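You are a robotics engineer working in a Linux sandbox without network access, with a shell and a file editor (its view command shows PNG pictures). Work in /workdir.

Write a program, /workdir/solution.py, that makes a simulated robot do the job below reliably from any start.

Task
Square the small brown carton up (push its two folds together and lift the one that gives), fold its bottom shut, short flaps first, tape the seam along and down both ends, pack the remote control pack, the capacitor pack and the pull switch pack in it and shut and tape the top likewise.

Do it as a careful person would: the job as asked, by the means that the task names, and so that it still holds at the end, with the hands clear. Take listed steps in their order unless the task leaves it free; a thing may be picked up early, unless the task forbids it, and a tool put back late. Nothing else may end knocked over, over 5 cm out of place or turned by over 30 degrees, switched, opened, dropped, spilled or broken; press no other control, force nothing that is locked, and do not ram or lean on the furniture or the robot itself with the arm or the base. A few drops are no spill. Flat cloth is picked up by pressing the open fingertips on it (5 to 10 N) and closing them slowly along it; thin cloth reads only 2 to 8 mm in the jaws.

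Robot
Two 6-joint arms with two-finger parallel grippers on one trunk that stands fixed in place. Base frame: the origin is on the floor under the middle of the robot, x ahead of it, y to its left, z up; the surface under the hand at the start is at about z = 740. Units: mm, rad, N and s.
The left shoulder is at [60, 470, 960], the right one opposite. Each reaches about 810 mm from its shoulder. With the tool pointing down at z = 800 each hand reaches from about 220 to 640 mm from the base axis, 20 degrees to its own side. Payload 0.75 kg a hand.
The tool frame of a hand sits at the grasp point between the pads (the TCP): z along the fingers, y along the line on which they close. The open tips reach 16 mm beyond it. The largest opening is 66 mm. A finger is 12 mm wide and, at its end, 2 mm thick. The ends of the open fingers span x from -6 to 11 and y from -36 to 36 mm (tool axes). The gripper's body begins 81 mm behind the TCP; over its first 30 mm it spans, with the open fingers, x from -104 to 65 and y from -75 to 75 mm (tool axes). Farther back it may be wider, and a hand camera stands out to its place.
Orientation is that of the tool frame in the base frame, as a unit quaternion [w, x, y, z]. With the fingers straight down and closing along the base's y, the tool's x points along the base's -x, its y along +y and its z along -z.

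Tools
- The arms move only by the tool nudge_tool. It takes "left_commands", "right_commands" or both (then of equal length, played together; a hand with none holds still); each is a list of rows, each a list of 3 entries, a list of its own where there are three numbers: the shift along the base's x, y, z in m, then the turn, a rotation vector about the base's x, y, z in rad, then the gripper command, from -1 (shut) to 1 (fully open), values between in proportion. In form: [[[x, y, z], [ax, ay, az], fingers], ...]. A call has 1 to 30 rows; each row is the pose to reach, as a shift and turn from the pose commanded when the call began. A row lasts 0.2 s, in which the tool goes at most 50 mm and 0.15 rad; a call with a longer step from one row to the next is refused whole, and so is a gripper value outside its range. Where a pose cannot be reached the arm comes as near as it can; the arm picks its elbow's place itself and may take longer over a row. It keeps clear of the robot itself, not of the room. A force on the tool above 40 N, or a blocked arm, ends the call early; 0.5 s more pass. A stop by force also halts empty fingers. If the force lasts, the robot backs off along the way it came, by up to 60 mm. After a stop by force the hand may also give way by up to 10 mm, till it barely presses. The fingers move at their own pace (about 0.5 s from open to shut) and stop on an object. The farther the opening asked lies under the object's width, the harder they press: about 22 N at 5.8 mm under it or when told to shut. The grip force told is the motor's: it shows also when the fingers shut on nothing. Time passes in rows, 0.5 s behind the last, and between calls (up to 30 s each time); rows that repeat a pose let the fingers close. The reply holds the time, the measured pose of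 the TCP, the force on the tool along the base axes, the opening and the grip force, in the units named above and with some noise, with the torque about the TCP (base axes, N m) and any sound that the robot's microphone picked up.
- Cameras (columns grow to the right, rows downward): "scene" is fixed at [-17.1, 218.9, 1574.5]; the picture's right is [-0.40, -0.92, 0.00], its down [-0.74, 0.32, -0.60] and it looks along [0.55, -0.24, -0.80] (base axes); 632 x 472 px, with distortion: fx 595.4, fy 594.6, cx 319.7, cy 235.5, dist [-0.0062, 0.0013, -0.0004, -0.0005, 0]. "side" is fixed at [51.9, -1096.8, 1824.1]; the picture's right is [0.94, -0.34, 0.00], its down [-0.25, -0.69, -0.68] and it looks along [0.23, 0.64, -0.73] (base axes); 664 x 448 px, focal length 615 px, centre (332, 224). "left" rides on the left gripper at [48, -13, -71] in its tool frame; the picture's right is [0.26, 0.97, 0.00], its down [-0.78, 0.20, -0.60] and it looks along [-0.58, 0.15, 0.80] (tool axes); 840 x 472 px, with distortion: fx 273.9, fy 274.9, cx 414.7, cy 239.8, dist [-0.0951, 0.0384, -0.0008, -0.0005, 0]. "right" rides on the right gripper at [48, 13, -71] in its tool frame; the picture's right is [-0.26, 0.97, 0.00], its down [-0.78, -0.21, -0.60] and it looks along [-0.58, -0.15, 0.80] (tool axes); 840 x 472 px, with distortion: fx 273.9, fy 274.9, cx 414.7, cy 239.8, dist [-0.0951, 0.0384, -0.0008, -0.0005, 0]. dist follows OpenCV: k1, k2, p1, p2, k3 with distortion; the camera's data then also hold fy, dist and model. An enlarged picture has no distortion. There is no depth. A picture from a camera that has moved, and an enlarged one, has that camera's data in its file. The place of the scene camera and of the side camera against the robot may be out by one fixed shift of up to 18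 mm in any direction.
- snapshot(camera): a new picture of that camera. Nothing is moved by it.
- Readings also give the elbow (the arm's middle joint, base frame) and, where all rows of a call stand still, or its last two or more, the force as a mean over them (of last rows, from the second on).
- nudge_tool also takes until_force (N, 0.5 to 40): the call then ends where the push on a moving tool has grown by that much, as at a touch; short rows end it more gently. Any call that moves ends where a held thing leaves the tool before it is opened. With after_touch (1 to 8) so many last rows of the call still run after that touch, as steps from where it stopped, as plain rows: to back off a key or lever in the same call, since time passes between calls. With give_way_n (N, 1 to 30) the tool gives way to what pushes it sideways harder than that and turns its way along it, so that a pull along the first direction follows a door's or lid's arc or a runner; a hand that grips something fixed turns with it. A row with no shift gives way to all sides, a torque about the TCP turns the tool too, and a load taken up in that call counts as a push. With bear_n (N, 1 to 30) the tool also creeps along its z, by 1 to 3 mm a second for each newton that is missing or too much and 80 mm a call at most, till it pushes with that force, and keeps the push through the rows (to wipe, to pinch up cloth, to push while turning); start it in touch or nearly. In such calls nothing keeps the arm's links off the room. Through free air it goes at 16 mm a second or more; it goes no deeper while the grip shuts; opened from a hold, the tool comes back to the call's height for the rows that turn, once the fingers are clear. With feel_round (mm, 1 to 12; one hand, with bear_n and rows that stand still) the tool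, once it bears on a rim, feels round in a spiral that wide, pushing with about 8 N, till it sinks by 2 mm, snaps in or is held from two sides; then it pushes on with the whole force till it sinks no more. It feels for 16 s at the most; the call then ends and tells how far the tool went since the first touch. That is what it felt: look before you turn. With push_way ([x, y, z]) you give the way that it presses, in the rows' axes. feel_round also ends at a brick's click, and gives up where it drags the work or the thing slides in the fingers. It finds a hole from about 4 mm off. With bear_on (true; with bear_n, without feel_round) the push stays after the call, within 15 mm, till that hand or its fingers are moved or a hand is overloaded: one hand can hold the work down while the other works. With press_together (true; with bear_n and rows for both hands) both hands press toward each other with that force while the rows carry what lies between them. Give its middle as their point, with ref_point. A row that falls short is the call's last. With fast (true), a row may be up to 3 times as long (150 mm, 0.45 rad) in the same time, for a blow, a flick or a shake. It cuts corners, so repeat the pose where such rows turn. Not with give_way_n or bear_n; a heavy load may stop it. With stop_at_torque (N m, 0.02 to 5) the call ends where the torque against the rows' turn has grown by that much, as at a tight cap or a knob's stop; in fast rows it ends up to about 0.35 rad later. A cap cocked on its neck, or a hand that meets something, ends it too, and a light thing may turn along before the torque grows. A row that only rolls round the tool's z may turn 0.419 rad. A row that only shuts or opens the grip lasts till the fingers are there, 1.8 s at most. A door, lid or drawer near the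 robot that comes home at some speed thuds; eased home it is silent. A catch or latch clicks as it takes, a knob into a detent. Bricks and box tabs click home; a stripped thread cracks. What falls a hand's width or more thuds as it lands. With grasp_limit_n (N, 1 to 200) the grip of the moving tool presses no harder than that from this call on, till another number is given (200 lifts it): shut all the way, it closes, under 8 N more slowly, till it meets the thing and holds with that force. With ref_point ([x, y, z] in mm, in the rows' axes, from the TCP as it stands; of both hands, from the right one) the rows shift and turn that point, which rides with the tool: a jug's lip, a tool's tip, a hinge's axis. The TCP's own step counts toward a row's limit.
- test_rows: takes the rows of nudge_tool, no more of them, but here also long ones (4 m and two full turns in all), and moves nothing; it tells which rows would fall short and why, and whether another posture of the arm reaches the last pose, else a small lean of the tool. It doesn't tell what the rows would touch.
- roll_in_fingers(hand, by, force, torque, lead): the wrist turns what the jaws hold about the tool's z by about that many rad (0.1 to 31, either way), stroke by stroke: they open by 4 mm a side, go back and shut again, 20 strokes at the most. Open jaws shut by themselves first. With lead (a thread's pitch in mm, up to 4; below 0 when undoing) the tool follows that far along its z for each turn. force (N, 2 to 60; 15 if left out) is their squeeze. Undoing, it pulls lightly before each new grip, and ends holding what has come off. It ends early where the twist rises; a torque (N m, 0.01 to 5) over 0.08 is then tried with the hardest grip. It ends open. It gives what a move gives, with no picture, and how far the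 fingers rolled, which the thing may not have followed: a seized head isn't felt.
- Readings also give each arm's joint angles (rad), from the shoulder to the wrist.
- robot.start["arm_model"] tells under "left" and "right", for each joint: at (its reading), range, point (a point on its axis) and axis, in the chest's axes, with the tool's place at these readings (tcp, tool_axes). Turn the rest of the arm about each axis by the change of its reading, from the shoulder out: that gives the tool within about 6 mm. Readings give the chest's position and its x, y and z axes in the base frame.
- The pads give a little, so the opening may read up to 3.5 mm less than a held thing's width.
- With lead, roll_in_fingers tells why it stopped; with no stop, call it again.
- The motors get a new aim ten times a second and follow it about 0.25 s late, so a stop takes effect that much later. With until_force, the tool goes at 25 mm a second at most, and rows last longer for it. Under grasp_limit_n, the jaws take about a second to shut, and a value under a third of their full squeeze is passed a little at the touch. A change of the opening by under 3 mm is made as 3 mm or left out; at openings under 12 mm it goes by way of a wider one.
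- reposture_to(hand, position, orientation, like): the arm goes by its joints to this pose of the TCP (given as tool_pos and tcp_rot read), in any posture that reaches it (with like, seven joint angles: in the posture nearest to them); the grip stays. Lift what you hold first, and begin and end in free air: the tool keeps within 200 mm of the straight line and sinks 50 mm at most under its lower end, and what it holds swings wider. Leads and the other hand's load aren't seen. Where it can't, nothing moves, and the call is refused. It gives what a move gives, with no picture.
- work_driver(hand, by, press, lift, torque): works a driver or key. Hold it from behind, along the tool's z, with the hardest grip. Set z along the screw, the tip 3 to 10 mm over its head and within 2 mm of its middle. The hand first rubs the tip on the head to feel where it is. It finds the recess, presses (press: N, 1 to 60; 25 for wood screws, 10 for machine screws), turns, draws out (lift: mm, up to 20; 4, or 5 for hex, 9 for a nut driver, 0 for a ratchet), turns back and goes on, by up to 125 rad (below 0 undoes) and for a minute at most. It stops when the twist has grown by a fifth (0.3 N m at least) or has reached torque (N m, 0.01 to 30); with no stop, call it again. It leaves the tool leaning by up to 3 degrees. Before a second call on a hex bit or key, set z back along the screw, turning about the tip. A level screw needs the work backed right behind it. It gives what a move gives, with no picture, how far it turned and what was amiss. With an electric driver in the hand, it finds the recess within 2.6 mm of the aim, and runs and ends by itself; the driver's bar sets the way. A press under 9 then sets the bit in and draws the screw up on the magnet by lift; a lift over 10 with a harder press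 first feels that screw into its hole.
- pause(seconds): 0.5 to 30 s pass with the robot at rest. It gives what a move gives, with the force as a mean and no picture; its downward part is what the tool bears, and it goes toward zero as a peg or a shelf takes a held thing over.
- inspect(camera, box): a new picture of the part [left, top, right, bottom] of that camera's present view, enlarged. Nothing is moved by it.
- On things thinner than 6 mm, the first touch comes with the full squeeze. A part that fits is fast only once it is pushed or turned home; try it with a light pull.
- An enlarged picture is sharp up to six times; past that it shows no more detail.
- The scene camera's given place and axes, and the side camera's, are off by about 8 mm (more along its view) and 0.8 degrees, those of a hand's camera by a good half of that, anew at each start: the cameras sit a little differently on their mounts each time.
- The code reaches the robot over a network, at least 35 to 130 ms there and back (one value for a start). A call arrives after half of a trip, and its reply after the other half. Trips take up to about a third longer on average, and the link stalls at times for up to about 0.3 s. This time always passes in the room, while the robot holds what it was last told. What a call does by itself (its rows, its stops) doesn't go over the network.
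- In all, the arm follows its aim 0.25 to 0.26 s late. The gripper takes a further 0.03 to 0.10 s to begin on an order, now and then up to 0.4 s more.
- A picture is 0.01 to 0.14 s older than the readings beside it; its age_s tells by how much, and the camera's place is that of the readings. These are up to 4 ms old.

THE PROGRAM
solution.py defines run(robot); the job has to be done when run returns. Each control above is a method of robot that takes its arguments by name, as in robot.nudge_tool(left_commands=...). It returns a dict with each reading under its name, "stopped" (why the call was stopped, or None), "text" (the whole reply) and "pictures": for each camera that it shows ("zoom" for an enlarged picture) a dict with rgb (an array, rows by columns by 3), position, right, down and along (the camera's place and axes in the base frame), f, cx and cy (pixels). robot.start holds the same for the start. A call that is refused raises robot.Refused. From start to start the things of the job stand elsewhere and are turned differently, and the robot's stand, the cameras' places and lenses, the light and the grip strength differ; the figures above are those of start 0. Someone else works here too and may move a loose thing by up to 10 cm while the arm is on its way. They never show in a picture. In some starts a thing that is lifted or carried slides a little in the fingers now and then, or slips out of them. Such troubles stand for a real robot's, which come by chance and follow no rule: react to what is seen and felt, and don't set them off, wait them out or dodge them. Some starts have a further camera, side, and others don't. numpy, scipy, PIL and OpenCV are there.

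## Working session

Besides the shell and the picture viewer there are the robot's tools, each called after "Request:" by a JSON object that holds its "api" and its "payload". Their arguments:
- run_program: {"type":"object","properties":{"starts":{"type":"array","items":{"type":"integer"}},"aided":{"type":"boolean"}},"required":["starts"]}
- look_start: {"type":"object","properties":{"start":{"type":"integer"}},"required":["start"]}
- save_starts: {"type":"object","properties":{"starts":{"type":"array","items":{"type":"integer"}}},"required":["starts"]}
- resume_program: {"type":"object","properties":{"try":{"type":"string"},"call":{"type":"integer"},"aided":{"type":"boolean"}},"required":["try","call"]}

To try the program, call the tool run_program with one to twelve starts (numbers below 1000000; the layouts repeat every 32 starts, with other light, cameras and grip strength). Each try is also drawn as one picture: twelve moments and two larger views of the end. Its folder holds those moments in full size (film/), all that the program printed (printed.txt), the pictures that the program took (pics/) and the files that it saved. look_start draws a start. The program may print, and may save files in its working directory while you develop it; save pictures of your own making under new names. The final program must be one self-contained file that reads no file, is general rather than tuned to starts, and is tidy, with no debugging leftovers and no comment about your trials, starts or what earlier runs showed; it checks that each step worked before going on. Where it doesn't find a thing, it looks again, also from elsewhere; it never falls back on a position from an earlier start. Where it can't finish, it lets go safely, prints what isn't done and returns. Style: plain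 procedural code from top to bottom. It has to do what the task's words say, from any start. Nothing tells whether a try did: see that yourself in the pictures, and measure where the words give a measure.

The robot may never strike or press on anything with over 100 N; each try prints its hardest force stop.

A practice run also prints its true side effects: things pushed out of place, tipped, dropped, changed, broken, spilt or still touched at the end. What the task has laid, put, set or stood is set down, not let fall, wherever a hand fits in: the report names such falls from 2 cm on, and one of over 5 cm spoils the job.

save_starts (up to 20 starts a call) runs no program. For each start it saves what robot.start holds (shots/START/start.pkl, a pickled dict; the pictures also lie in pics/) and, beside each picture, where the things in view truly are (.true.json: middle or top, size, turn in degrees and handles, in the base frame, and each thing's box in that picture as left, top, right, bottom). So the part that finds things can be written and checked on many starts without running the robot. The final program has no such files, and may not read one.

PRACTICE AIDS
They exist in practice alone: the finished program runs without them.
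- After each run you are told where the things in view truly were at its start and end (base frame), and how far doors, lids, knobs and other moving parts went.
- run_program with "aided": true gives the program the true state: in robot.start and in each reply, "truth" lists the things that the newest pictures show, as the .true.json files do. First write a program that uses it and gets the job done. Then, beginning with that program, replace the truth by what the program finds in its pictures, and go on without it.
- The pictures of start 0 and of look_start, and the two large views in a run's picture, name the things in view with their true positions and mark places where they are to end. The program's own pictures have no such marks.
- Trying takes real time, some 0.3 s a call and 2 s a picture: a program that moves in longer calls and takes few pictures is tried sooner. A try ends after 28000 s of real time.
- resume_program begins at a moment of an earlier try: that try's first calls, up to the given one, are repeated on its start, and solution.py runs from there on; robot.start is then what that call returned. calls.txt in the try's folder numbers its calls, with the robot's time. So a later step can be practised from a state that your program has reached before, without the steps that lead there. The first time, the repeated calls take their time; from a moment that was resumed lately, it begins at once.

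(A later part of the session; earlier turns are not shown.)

View /workdir/view/a.png

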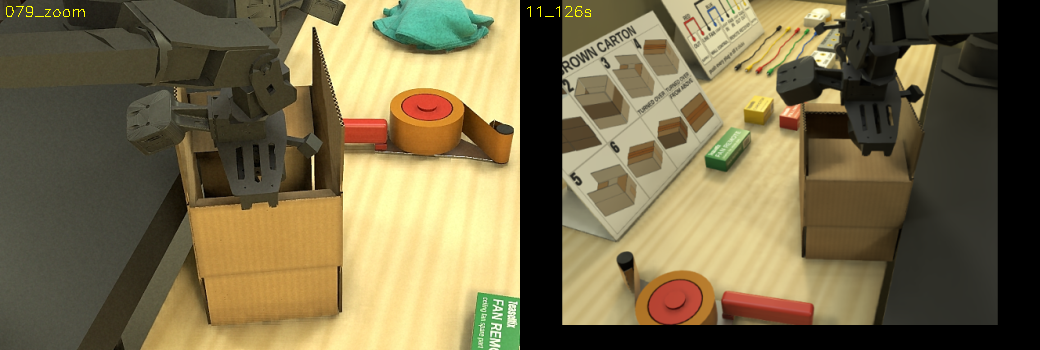

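```bash
cd /workdir; ls; ls dev tools runs; nproc; free -g
```

```text
__pycache__
dev
pics
runs
shots
solution.py
start0
tools
view
dev:
cam.py
e1.py
e10.py
e11.py
e12.py
e13.py
e14.py
e15.py
e16.py
e2.py
e3.py
e3b.py
e4.py
e5.py
e6.py
e7.py
e8.py
e9.py
gunlib.py
kin.py
lib0.py
lib1.py
sysid.py

runs:
003_start4
004_start4
005_start4
006_start4
007_start4
008_start4
009_start24
009_start25
010_start24
011_start24
012_start24
013_start24
013_start25
013_start26
014_start24
015_start24
016_start24
017_start24
018_start24
019_start24
020_start24
021_start24
021_start25
022_start24
023_start24
024_start24
024_start25
025_start24
026_start24
027_start24
028_start24
029_start24
030_start24
031_start24
032_start24
033_start24
034_start24

tools:
body.py
dry.py
env.py
last.sh
mk.sh
mont.py
summ.py
2
               total        used        free      shared  buff/cache   available
Mem:               3           0           3           0           0           3
Swap:              0           0           0
```

```bash
cd /workdir; cat dev/lib0.py dev/kin.py dev/cam.py dev/lib1.py
```

```text
import time, builtins
import numpy as np
import cv2
from scipy.spatial.transform import Rotation as Rot

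LOG = open('log.txt', 'w')
def print(*a, **k):
    builtins.print(*a, file=LOG, flush=True)
HANDS = ('left', 'right')
S = {}
def V(*a): return np.array(a, float)
def unit(v):
    v = np.asarray(v, float); return v / np.linalg.norm(v)
def rv(v): return Rot.from_rotvec(np.asarray(v, float)).as_matrix()
def logr(R): return Rot.from_matrix(R).as_rotvec()
def rz(d): return rv([0, 0, np.radians(d)])
def ry(d): return rv([0, np.radians(d), 0])
def rx(d): return rv([np.radians(d), 0, 0])
def qR(q): return Rot.from_quat([q[1], q[2], q[3], q[0]]).as_matrix()
def Rq(R):
    x, y, z, w = Rot.from_matrix(R).as_quat(); return [float(w), float(x), float(y), float(z)]
def frame(z, y):
    z = unit(z); y = np.asarray(y, float); y = unit(y - z * (y @ z))
    return np.column_stack([np.cross(y, z), y, z])
DOWN = frame([0, 0, -1], [0, 1, 0])
def f1(v): return np.round(np.asarray(v, float), 1).tolist()

def take(r):
    if 'truth' in r:
        for t in r['truth']: S['T'][t['name'].replace('small brown carton', 'c').replace(' flap', '')] = t
        S['seen'] = [t['name'].replace('small brown carton', 'c').replace(' flap', '') for t in r['truth']]
    if 'left_tool_pos' in r:
        S['r'] = r
        for h in HANDS:
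            S[h]['p'] = np.array(r[h + '_tool_pos']); S[h]['R'] = qR(r[h + '_tcp_rot'])
            S[h]['F'] = np.array(r[h + '_force']); S[h]['w'] = r[h + '_opening']; S[h]['q'] = np.array(r[h + '_joint angles'])
    return r
def init(robot, cmd=None):
    S['robot'] = robot; S['T'] = {}; S['n'] = 0; S['t0'] = time.time()
    for h in HANDS: S[h] = {}
    take(robot.start)
    for h in HANDS:
        S[h]['cp'] = S[h]['p'].copy(); S[h]['cR'] = S[h]['R'].copy(); S[h]['g'] = 1.0 if S[h]['w'] > 60 else -1.0
    if cmd:
        for h in HANDS:
            S[h]['cp'] = V(*cmd[h][0]); S[h]['cR'] = qR(cmd[h][1]); S[h]['g'] = cmd[h][2]
def mark(name=''):
    print('MARK', name, 'call', S['n'], {h: (np.round(S[h]['cp'], 2).tolist(), np.round(Rq(S[h]['cR']), 5).tolist(), S[h]['g']) for h in HANDS})
def call(name, **k):
    r = getattr(S['robot'], name)(**k); S['n'] += 1
    return take(r)
def play(rows, **k):
    """rows: dict hand -> list of (p, R, g)."""
    n = len(next(iter(rows.values())))
    for i in range(0, n, 30):
        a = {}
        for h, rr in rows.items():
            a[h + '_commands'] = [[((p - S[h]['cp']) / 1000).tolist(), logr(R @ S[h]['cR'].T).tolist(), float(g)] for p, R, g in rr[i:i + 30]]
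        r = call('nudge_tool', **a, **k)
        for h, rr in rows.items():
            p, R, g = rr[i:i + 30][-1]; S[h]['cp'], S[h]['cR'], S[h]['g'] = p.copy(), R.copy(), g
        extra = [l for l in r['text'].split('\n') if not l.startswith(('left_', 'right_', 'chest', 'clock', 'left joints', 'right joints'))]
        if extra: print('   TEXT', str(extra)[:260])
        if r['stopped']:
            for h in rows: S[h]['cp'], S[h]['cR'] = S[h]['p'].copy(), S[h]['R'].copy()
            return r
    return r
def path(**k):
    """path(left=[(p,R,g),...], right=[...], step=mm per row)"""
    step = k.pop('step', 35); astep = k.pop('astep', 0.12); hold = k.pop('hold', 0)
    way = {h: k.pop(h) for h in HANDS if h in k}
    cur = {h: (S[h]['cp'], S[h]['cR'], S[h]['g']) for h in way}
    rows = {h: [] for h in way}
    for i in range(len(next(iter(way.values())))):
        tg = {h: tuple(c if w is None else w for c, w in zip(cur[h], way[h][i])) for h in way}
        tg = {h: (np.asarray(t[0], float), t[1], t[2]) for h, t in tg.items()}
        n = max(1, *[int(np.ceil(max(np.linalg.norm(tg[h][0] - cur[h][0]) / step, np.linalg.norm(logr(tg[h][1] @ cur[h][1].T)) / astep) - 1e-6)) for h in way])
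        for h in way:
            d = logr(tg[h][1] @ cur[h][1].T)
            for j in range(1, n + 1):
                rows[h].append((cur[h][0] + (tg[h][0] - cur[h][0]) * j / n, rv(d * j / n) @ cur[h][1], tg[h][2]))
        cur = tg
    for h in way: rows[h] += [rows[h][-1]] * hold
    return play(rows, **k)
def go(h, p=None, R=None, g=None, **k): return path(**{h: [(p, R, g)]}, **k)
def by(h, d, **k): return go(h, S[h]['cp'] + V(*d), **k)
def settle(h, p, R=None, n=2, **k):
    for i in range(n):
        e = np.asarray(p) - S[h]['p']
        Rn = None if R is None else R @ S[h]['R'].T @ S[h]['cR']
        if np.linalg.norm(e) < 1.5: break
        go(h, S[h]['cp'] + e, Rn, **k)
def snap(c): return call('snapshot', camera=c)['pictures'][c]
def zoom(c, box): return call('inspect', camera=c, box=[int(b) for b in box])['pictures']['zoom']
def proj(cam, P):
    d = np.asarray(P, float) - cam['position']
    return V(cam['cx'] + cam['f'] * (d @ cam['right']) / (d @ cam['along']), cam['cy'] + cam['f'] * (d @ cam['down']) / (d @ cam['along']))
def look(c, P, size=300):
    cam = S['cams'][c]; u = proj(cam, P); s = size / 2 * cam['f'] / ((np.asarray(P) - cam['position']) @ cam['along'])
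    H, W = cam['rgb'].shape[:2]
    return zoom(c, [max(0, u[0] - s * 1.33), max(0, u[1] - s), min(W, u[0] + s * 1.33), min(H, u[1] + s)])
def cams():
    S['cams'] = {c: (S['robot'].start['pictures'][c] if c in S['robot'].start.get('pictures', {}) and c in ('scene', 'side') else snap(c)) for c in ('scene', 'side')}
def st(tag='', hands=HANDS):
    print(f"[{S['n']}] t={S['r']['clock']:.0f} rt={time.time()-S['t0']:.0f} {tag}", *[f"{h[0].upper()} p{f1(S[h]['p'])} e{f1(S[h]['p']-S[h]['cp'])} a{f1(np.degrees(logr(S[h]['R']@S[h]['cR'].T)))} F{f1(S[h]['F'])} w{S[h]['w']}" for h in hands])
def tr():
    T = S['T']; o = []
    for n in S.get('show', ('c',)):
        if n in T: o.append(f"{n}{'' if n in S['seen'] else '?'} {[int(x) for x in T[n]['centre']]} y{T[n]['yaw']:.0f} t{T[n]['tilt']:.0f}")
    for n in ('c right wall', 'c left wall', 'c back wall', 'c left bottom', 'c right bottom', 'c front bottom', 'c back bottom', 'c left top', 'c right top', 'c front top', 'c back top'):
        if n in T: o.append(''.join(w[0] for w in n.split()[1:]).upper() + f"{'' if n in S['seen'] else '?'}={T[n]['now']:.0f}")
    print('      ', ' '.join(o))
SHOULDER = {'left': V(60, 470, 960), 'right': V(60, -470, 960)}
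MIRROR = {'left': V(-1, 1, 1, -1, 1, -1), 'right': V(1, 1, 1, 1, 1, 1)}
UPPER, BEND, FORE, WRIST = 305.9, 0.196, 300.0, 199.7
QLO, QHI = V(-3.054, -1.815, 0.035, -3.054, -1.832, -3.054), V(3.054, 1.221, 3.106, 3.054, 2.199, 3.054)
def six(h, q): return np.asarray(q)[[0, 1, 3, 4, 5, 6]] * MIRROR[h]
def Rz(a):
    c, s = np.cos(a), np.sin(a); return np.array([[c, -s, 0], [s, c, 0], [0, 0, 1.0]])
def Ry(a):
    c, s = np.cos(a), np.sin(a); return np.array([[c, 0, s], [0, 1.0, 0], [-s, 0, c]])
def fk(h, a, full=False):
    R1 = Rz(a[0]); s = SHOULDER[h]
    e = s + R1 @ Ry(a[1] + BEND)[:, 2] * UPPER
    R3 = R1 @ Ry(a[1] + a[2]); w = e + R3[:, 2] * FORE
    R4 = R3 @ Rz(a[3]); R = R4 @ Ry(a[4]) @ Rz(a[5]); p = w + R[:, 2] * WRIST
    if not full: return p, R
    axes = np.array([V(0, 0, 1), R1[:, 1], R1[:, 1], R3[:, 2], R4[:, 1], R[:, 2]]); pts = np.array([s, s, e, w, w, w])
    return p, R, np.vstack([np.cross(axes, p - pts).T, axes.T]), pts
def ik(h, p, R, near):
    d = p - R[:, 2] * WRIST - SHOULDER[h]; D = np.linalg.norm(d)
    c = (D * D - UPPER ** 2 - FORE ** 2) / (2 * UPPER * FORE)
    el = np.arccos(np.clip(c, -1, 1))
    up = np.arctan2(np.hypot(d[0], d[1]), d[2]) - np.arctan2(FORE * np.sin(el), UPPER + FORE * np.cos(el))
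    a1, a2, a3 = np.arctan2(d[1], d[0]), up - BEND, el + BEND
    M = (Rz(a1) @ Ry(a2 + a3)).T @ R
    best = None
    for sg in (1, -1):
        a = V(a1, a2, a3, np.arctan2(sg * M[1, 2], sg * M[0, 2]), sg * np.arccos(np.clip(M[2, 2], -1, 1)), np.arctan2(sg * M[2, 1], -sg * M[2, 0]))
        a[[3, 5]] = near[[3, 5]] + (a[[3, 5]] - near[[3, 5]] + np.pi) % (2 * np.pi) - np.pi
        if best is None or np.abs(a - near).sum() < np.abs(best - near).sum(): best = a
    return best, D
def project(cam, P):
    d = np.asarray(P, float) - cam['position']
    z = np.maximum(d @ cam['along'], 1.0); x, y = d @ cam['right'] / z, d @ cam['down'] / z
    if 'dist' in cam:
        k1, k2, p1, p2, _ = cam['dist']; r2 = np.minimum(x * x + y * y, 4.5); s = 1 + k1 * r2 + k2 * r2 * r2
        x, y = x * s + 2 * p1 * x * y + p2 * (r2 + 2 * x * x), y * s + p1 * (r2 + 2 * y * y) + 2 * p2 * x * y
    return np.stack([cam['cx'] + cam['f'] * x, cam['cy'] + cam.get('fy', cam['f']) * y], -1)
def moved(cam, dp, dR, about):
    c = dict(cam); c['position'] = about + dR @ (cam['position'] - about) + dp
    for k in ('right', 'down', 'along'): c[k] = dR @ cam[k]
    return c
def sample(img, uv):
    uv = np.asarray(uv, np.float32); sh = uv.shape[:-1]; uv = uv.reshape(-1, 2); n = len(uv)
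    pad = -n % 512; uv = np.vstack([uv, np.zeros((pad, 2), np.float32)]).reshape(-1, 512, 2)
    o = cv2.remap(img, uv[..., 0], uv[..., 1], cv2.INTER_LINEAR, borderMode=cv2.BORDER_REPLICATE)
    return o.reshape((-1,) + img.shape[2:])[:n].reshape(sh + img.shape[2:])
def ortho(cam, x0, x1, y0, y1, z, res=1.0):
    X, Y = np.meshgrid(np.arange(x1, x0, -res), np.arange(y1, y0, -res), indexing='ij')
    return sample(cam['rgb'], project(cam, np.stack([X, Y, np.full_like(X, z)], -1)))
DEAD = V(.0024, .0117, .0096, .0038, .0043, .0034)
def sag(h, a):
    p, R, J, pts = fk(h, a, True); lever = lambda d: np.cross(d, V(0, 0, -1e-6)) @ J[3:]
    return lever(pts[2] - pts[0]) * V(0, 23, 0, 0, 0, 0) + lever(pts[3] - pts) .diagonal() * V(0, 30.4, 28, 0, 0, 0) + lever(p - pts[3]) * V(0, 13.6, 12.5, 38, 18.3, 0)
KP = V(80, 280, 270, 70, 140, 10)
CAL = {24: dict(left=np.radians([0.66, -0.04, 0.23, -1.24, -0.19, -2.05]), right=np.radians([-0.8, -0.47, 0.72, 1.87, -0.85, -0.7])),
       25: dict(left=np.radians([-1.59, 0.45, -0.71, 3.54, -0.46, -2.19]), right=np.radians([-0.11, 0.71, -0.85, -0.31, 1.27, 0.74]))}
X, Y, Z = V(1, 0, 0), V(0, 1, 0), V(0, 0, 1)
def tilt(d, deg, roll=0):
    """points down and along d; roll 0: jaws across d, big camera on the d side"""
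    z = np.cos(np.radians(deg)) * V(0, 0, -1) + np.sin(np.radians(deg)) * unit(d)
    return frame(z, np.cross(Z, d)) @ rz(roll)
def az(deg): return rz(deg) @ X
def call(name, **k):
    r = getattr(S['robot'], name)(**k); S['n'] += 1
    if 'truth' in r:
        for t in r['truth']: S['T'][t['name'].replace('small brown carton', 'c').replace(' flap', '')] = t
        S['seen'] = [t['name'].replace('small brown carton', 'c').replace(' flap', '') for t in r['truth']]
    if 'left_tool_pos' in r: read(r)
    return r
def read(r):
    S['r'] = r
    for h in HANDS:
        s = S[h]; s['q'] = ik(h, V(*r[h + '_tool_pos']), qR(r[h + '_tcp_rot']), six(h, r[h + '_joint angles']))[0]
        if np.abs(s['q'] - six(h, r[h + '_joint angles'])).max() > .004: s['q'] = six(h, r[h + '_joint angles'])
        s['p'], s['R'] = fk(h, s['q'] + s['dq']); s['F'] = V(*r[h + '_force']); s['M'] = V(*r[h + '_moment']); s['w'] = r[h + '_opening']
def init(robot, cal=None, resume=None):
    S.update(robot=robot, T={}, n=0, t0=time.time(), log=[])
    if resume:
        import pickle
        S.update(pickle.load(open(resume, 'rb')))
        if 'left_tool_pos' in robot.start: read(robot.start)
        return
    for t in robot.start['truth']: S['T'][t['name'].replace('small brown carton', 'c').replace(' flap', '')] = t
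    S['seen'] = list(S['T'])
    for h in HANDS: S[h] = dict(dq=CAL[cal][h] if cal else np.zeros(6), g=1.0, play=np.zeros(6), bias=np.zeros(6), push=np.zeros(3))
    read(robot.start); cams()
    for h in HANDS: sync(h)
def mark(name):
    import pickle
    pickle.dump({k: S[k] for k in S if k not in ('robot', 't0', 'log')}, open(f'{name}.pkl', 'wb')); pickle.dump(S['log'], open('log.pkl', 'wb'))
    print('MARK', name, 'call', S['n'])
def play(rows, **k):
    """rows: hand -> list of (true joint angles, grip, push force)."""
    n = len(next(iter(rows.values()))); i = 0
    while i < n:
        args = {}; end = {}; m = min(30, n - i)
        for h, rr in rows.items():
            s = S[h]; p0, R0 = s['cmd']; a0, pl = s['a'] + fk(h, s['a'], True)[2][:3].T @ s['push'] / 1000 / KP, s['play']; out = []; last = s['cmd']
            for a, g, F in rr[i:i + m]:
                a1 = a + fk(h, a, True)[2][:3].T @ F / 1000 / KP
                pl = np.clip(pl + 4 * (a1 - a0), -DEAD, DEAD); a0 = a1
                ac = a1 - s['dq'] - sag(h, a) + pl + s['bias']
                p, R = fk(h, ac); d = p - last[0]; w = logr(R @ last[1].T); f = 3 if k.get('fast') else 1
                p = last[0] + d * min(1, 49.5 * f / (np.linalg.norm(d) + 1e-9)); R = rv(w * min(1, .148 * f / (np.linalg.norm(w) + 1e-9))) @ last[1]; last = (p, R)
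                out.append([((p - p0) / 1000).tolist(), logr(R @ R0.T).tolist(), float(g)])
            args[h + '_commands'] = out; end[h] = dict(cmd=last, a=a, play=pl, g=g, push=F, ac=ac)
        r = call('nudge_tool', **args, **k); i += m
        for h in rows:
            S[h].update(end[h]); S[h]['cp'], S[h]['cR'] = fk(h, S[h]['a'])
            S['log'].append(dict(h=h, stop=r['stopped'], **{k: S[h][k] for k in ('q', 'ac', 'a', 'dq', 'play', 'bias', 'F', 'M', 'push')}))
        extra = [l for l in r['text'].split('\n') if not l.startswith(('left_', 'right_', 'chest', 'clock', 'left joints', 'right joints', 'stops so far'))]
        if extra: print('   TEXT', str(extra)[:260])
        if r['stopped']:
            for h in rows: sync(h)
            return r
    return r
def sync(h):
    s = S[h]; q = s['q']; s['cmd'] = fk(h, q - sag(h, q)); s['a'] = q + s['dq']; s['cp'], s['cR'] = fk(h, s['a'])
    s.update(play=np.zeros(6), bias=np.zeros(6), push=np.zeros(3))
    call('reposture_to', hand=h, position=s['cmd'][0].tolist(), orientation=Rq(s['cmd'][1]), like=list(S['r'][h + '_joint angles']))
def check(h, a, D):
    if D > 604 or np.any(a < QLO) or np.any(a > QHI): print('   LIMIT', h, np.round(a, 2), round(D)); raise SystemExit
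def path(step=30, astep=.11, hold=0, joint=False, qstep=None, **k):
    """path(left=[(p, R, g[, push]), ...], right=[...]); None keeps the value"""
    way = {h: k.pop(h) for h in HANDS if h in k}
    cur = {h: (S[h]['cp'], S[h]['cR'], S[h]['g'], S[h]['push']) for h in way}; a = {h: S[h]['a'] for h in way}
    rows = {h: [] for h in way}
    for i in range(len(next(iter(way.values())))):
        tg = {h: tuple(c if w is None else w for c, w in zip(cur[h], tuple(way[h][i]) + (None,) * 3)) for h in way}
        n = max(1, *[int(np.ceil(max(np.linalg.norm(tg[h][0] - cur[h][0]) / step, np.linalg.norm(logr(tg[h][1] @ cur[h][1].T)) / astep) - 1e-6)) for h in way])
        if joint:
            b = {h: ik_free(h, tg[h][0], tg[h][1], a[h]) for h in way}
            for h in way:
                ps = [fk(h, a[h] + (b[h] - a[h]) * t) for t in np.linspace(0, 1, 11)]
                n = max(n, *[int(np.ceil(10 * max(np.linalg.norm(u[0] - v[0]) / step, np.linalg.norm(logr(u[1] @ v[1].T)) / astep))) for u, v in zip(ps, ps[1:])])
        for h in way:
            d = logr(tg[h][1] @ cur[h][1].T); a0 = a[h]
            for j in range(1, n + 1):
                if joint: a[h] = a0 + (b[h] - a0) * j / n
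                else:
                    a[h], D = ik(h, cur[h][0] + (tg[h][0] - cur[h][0]) * j / n, rv(d * j / n) @ cur[h][1], a[h])
                    check(h, a[h], D)
                rows[h].append((a[h], tg[h][2], cur[h][3] + (tg[h][3] - cur[h][3]) * j / n))
        cur = tg
    if qstep:
        prev = {h: (S[h]['a'], S[h]['g'], S[h]['push']) for h in way}; fine = {h: [] for h in way}
        for i in range(len(rows[h])):
            m = max(1, *[int(np.ceil(np.abs(rows[h][i][0] - prev[h][0]).max() / qstep)) for h in way])
            for h in way:
                (a0, _, F0), (a1, g, F1) = prev[h], rows[h][i]; prev[h] = rows[h][i]
                fine[h] += [(a0 + (a1 - a0) * j / m, g, F0 + (F1 - F0) * j / m) for j in range(1, m + 1)]
        rows = fine
    for h in way: rows[h] += [rows[h][-1]] * hold
    return play(rows, **k)
def ik_free(h, p, R, near):
    a, D = ik(h, p, R, near); c = []
    for b in (a, a + V(0, 0, 0, np.pi, -2 * a[4], np.pi)):
        b = b.copy(); b[[3, 5]] = (b[[3, 5]] + np.pi) % (2 * np.pi) - np.pi
        c.append((np.abs(b - near).sum() + 100 * (np.any(b < QLO + .05) or np.any(b > QHI - .05)) + 3 * max(0, abs(b[3]) - 1.6), b))
    a = min(c, key=lambda t: t[0])[1]; check(h, a, D)
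    return a
def go(h, p=None, R=None, g=None, push=None, **k): return path(**{h: [(p, R, g, push)]}, **k)
def by(h, d, **k): return go(h, S[h]['cp'] + V(*d), **k)
def trim(*hs, n=1):
    for i in range(n):
        todo = [h for h in hs if np.linalg.norm(S[h]['p'] - S[h]['cp']) > 1.5]
        if not todo: return
        for h in todo:
            s = S[h]; e = s['a'] - s['dq'] - s['q']
            s['play'] = np.where(np.abs(e) > .002, np.sign(e) * DEAD * np.where(e * s['play'] > 0, 1, .7), s['play']); s['bias'] = s['bias'] + e * .7
        play({h: [(S[h]['a'], S[h]['g'], S[h]['push'])] for h in todo})
def st(tag='', hands=HANDS):
    print(f"[{S['n']}] t={S['r']['clock']:.0f} {tag}", *[f"{h[0].upper()} p{f1(S[h]['p'])} e{f1(S[h]['p']-S[h]['cp'])} F{np.round(S[h]['F']).astype(int).tolist()} w{S[h]['w']:.0f}" for h in hands])
def true_cam(h, cam):
    p, R = fk(h, S[h]['q']); c = moved(cam, S[h]['p'] - p, S[h]['R'] @ R.T, p); return c
def aim(h, P, d, up, dist):
    """pose that puts the hand camera dist from P, looking along d, picture's top toward up"""
    sg = 1 if h == 'right' else -1
    al, dn = unit(V(-.58, -.15 * sg, .80)), unit(V(-.78, -.21 * sg, -.60))
    R = frame(d, -np.asarray(up, float)) @ frame(al, dn).T
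    return P - unit(d) * dist - R @ V(48, 13 * sg, -71), R
sind = lambda d: np.sin(np.radians(d)); cosd = lambda d: np.cos(np.radians(d))
FRONT = V(-5.5, 0, 16); O = Z * 0
def corner(h): return S[h]['p'] + S[h]['R'] @ FRONT
def branch(h, p, R, flip):
    a, D = ik(h, p, R, np.zeros(6))
    if (a[4] < 0) != flip: a = a + V(0, 0, 0, np.pi, -2 * a[4], np.pi)
    a[[3, 5]] = (a[[3, 5]] + np.pi) % (2 * np.pi) - np.pi; check(h, a, D)
    return a
def jump(h, p, R, g=None, push=None, flip=False):
    s = S[h]; a = branch(h, p, R, flip)
    if globals().get('DRY'): return play({h: [(s['a'] + (a - s['a']) * t, s['g'] if g is None else g, O) for t in np.linspace(0, 1, 12)]})
    if g is not None and g != s['g']: go(h, g=g)
    pl = np.clip(4 * (a - s['a']), -DEAD, DEAD); ac = a - s['dq'] - sag(h, a) + pl; s['cmd'] = fk(h, ac)
    call('reposture_to', hand=h, position=s['cmd'][0].tolist(), orientation=Rq(s['cmd'][1]), like=np.insert(ac * MIRROR[h], 2, 0).tolist())
    s.update(a=a, play=pl, bias=np.zeros(6), push=np.zeros(3)); s['cp'], s['cR'] = fk(h, a)
    if np.abs(s['q'] + s['dq'] - a).max() > .1: print('JUMP OFF', h, s['q'], a, S['r']['text']); raise SystemExit
def both(*ps, **k):
    l, r = zip(*ps); path(left=list(l), right=list(r), **k); st(); tr()
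```

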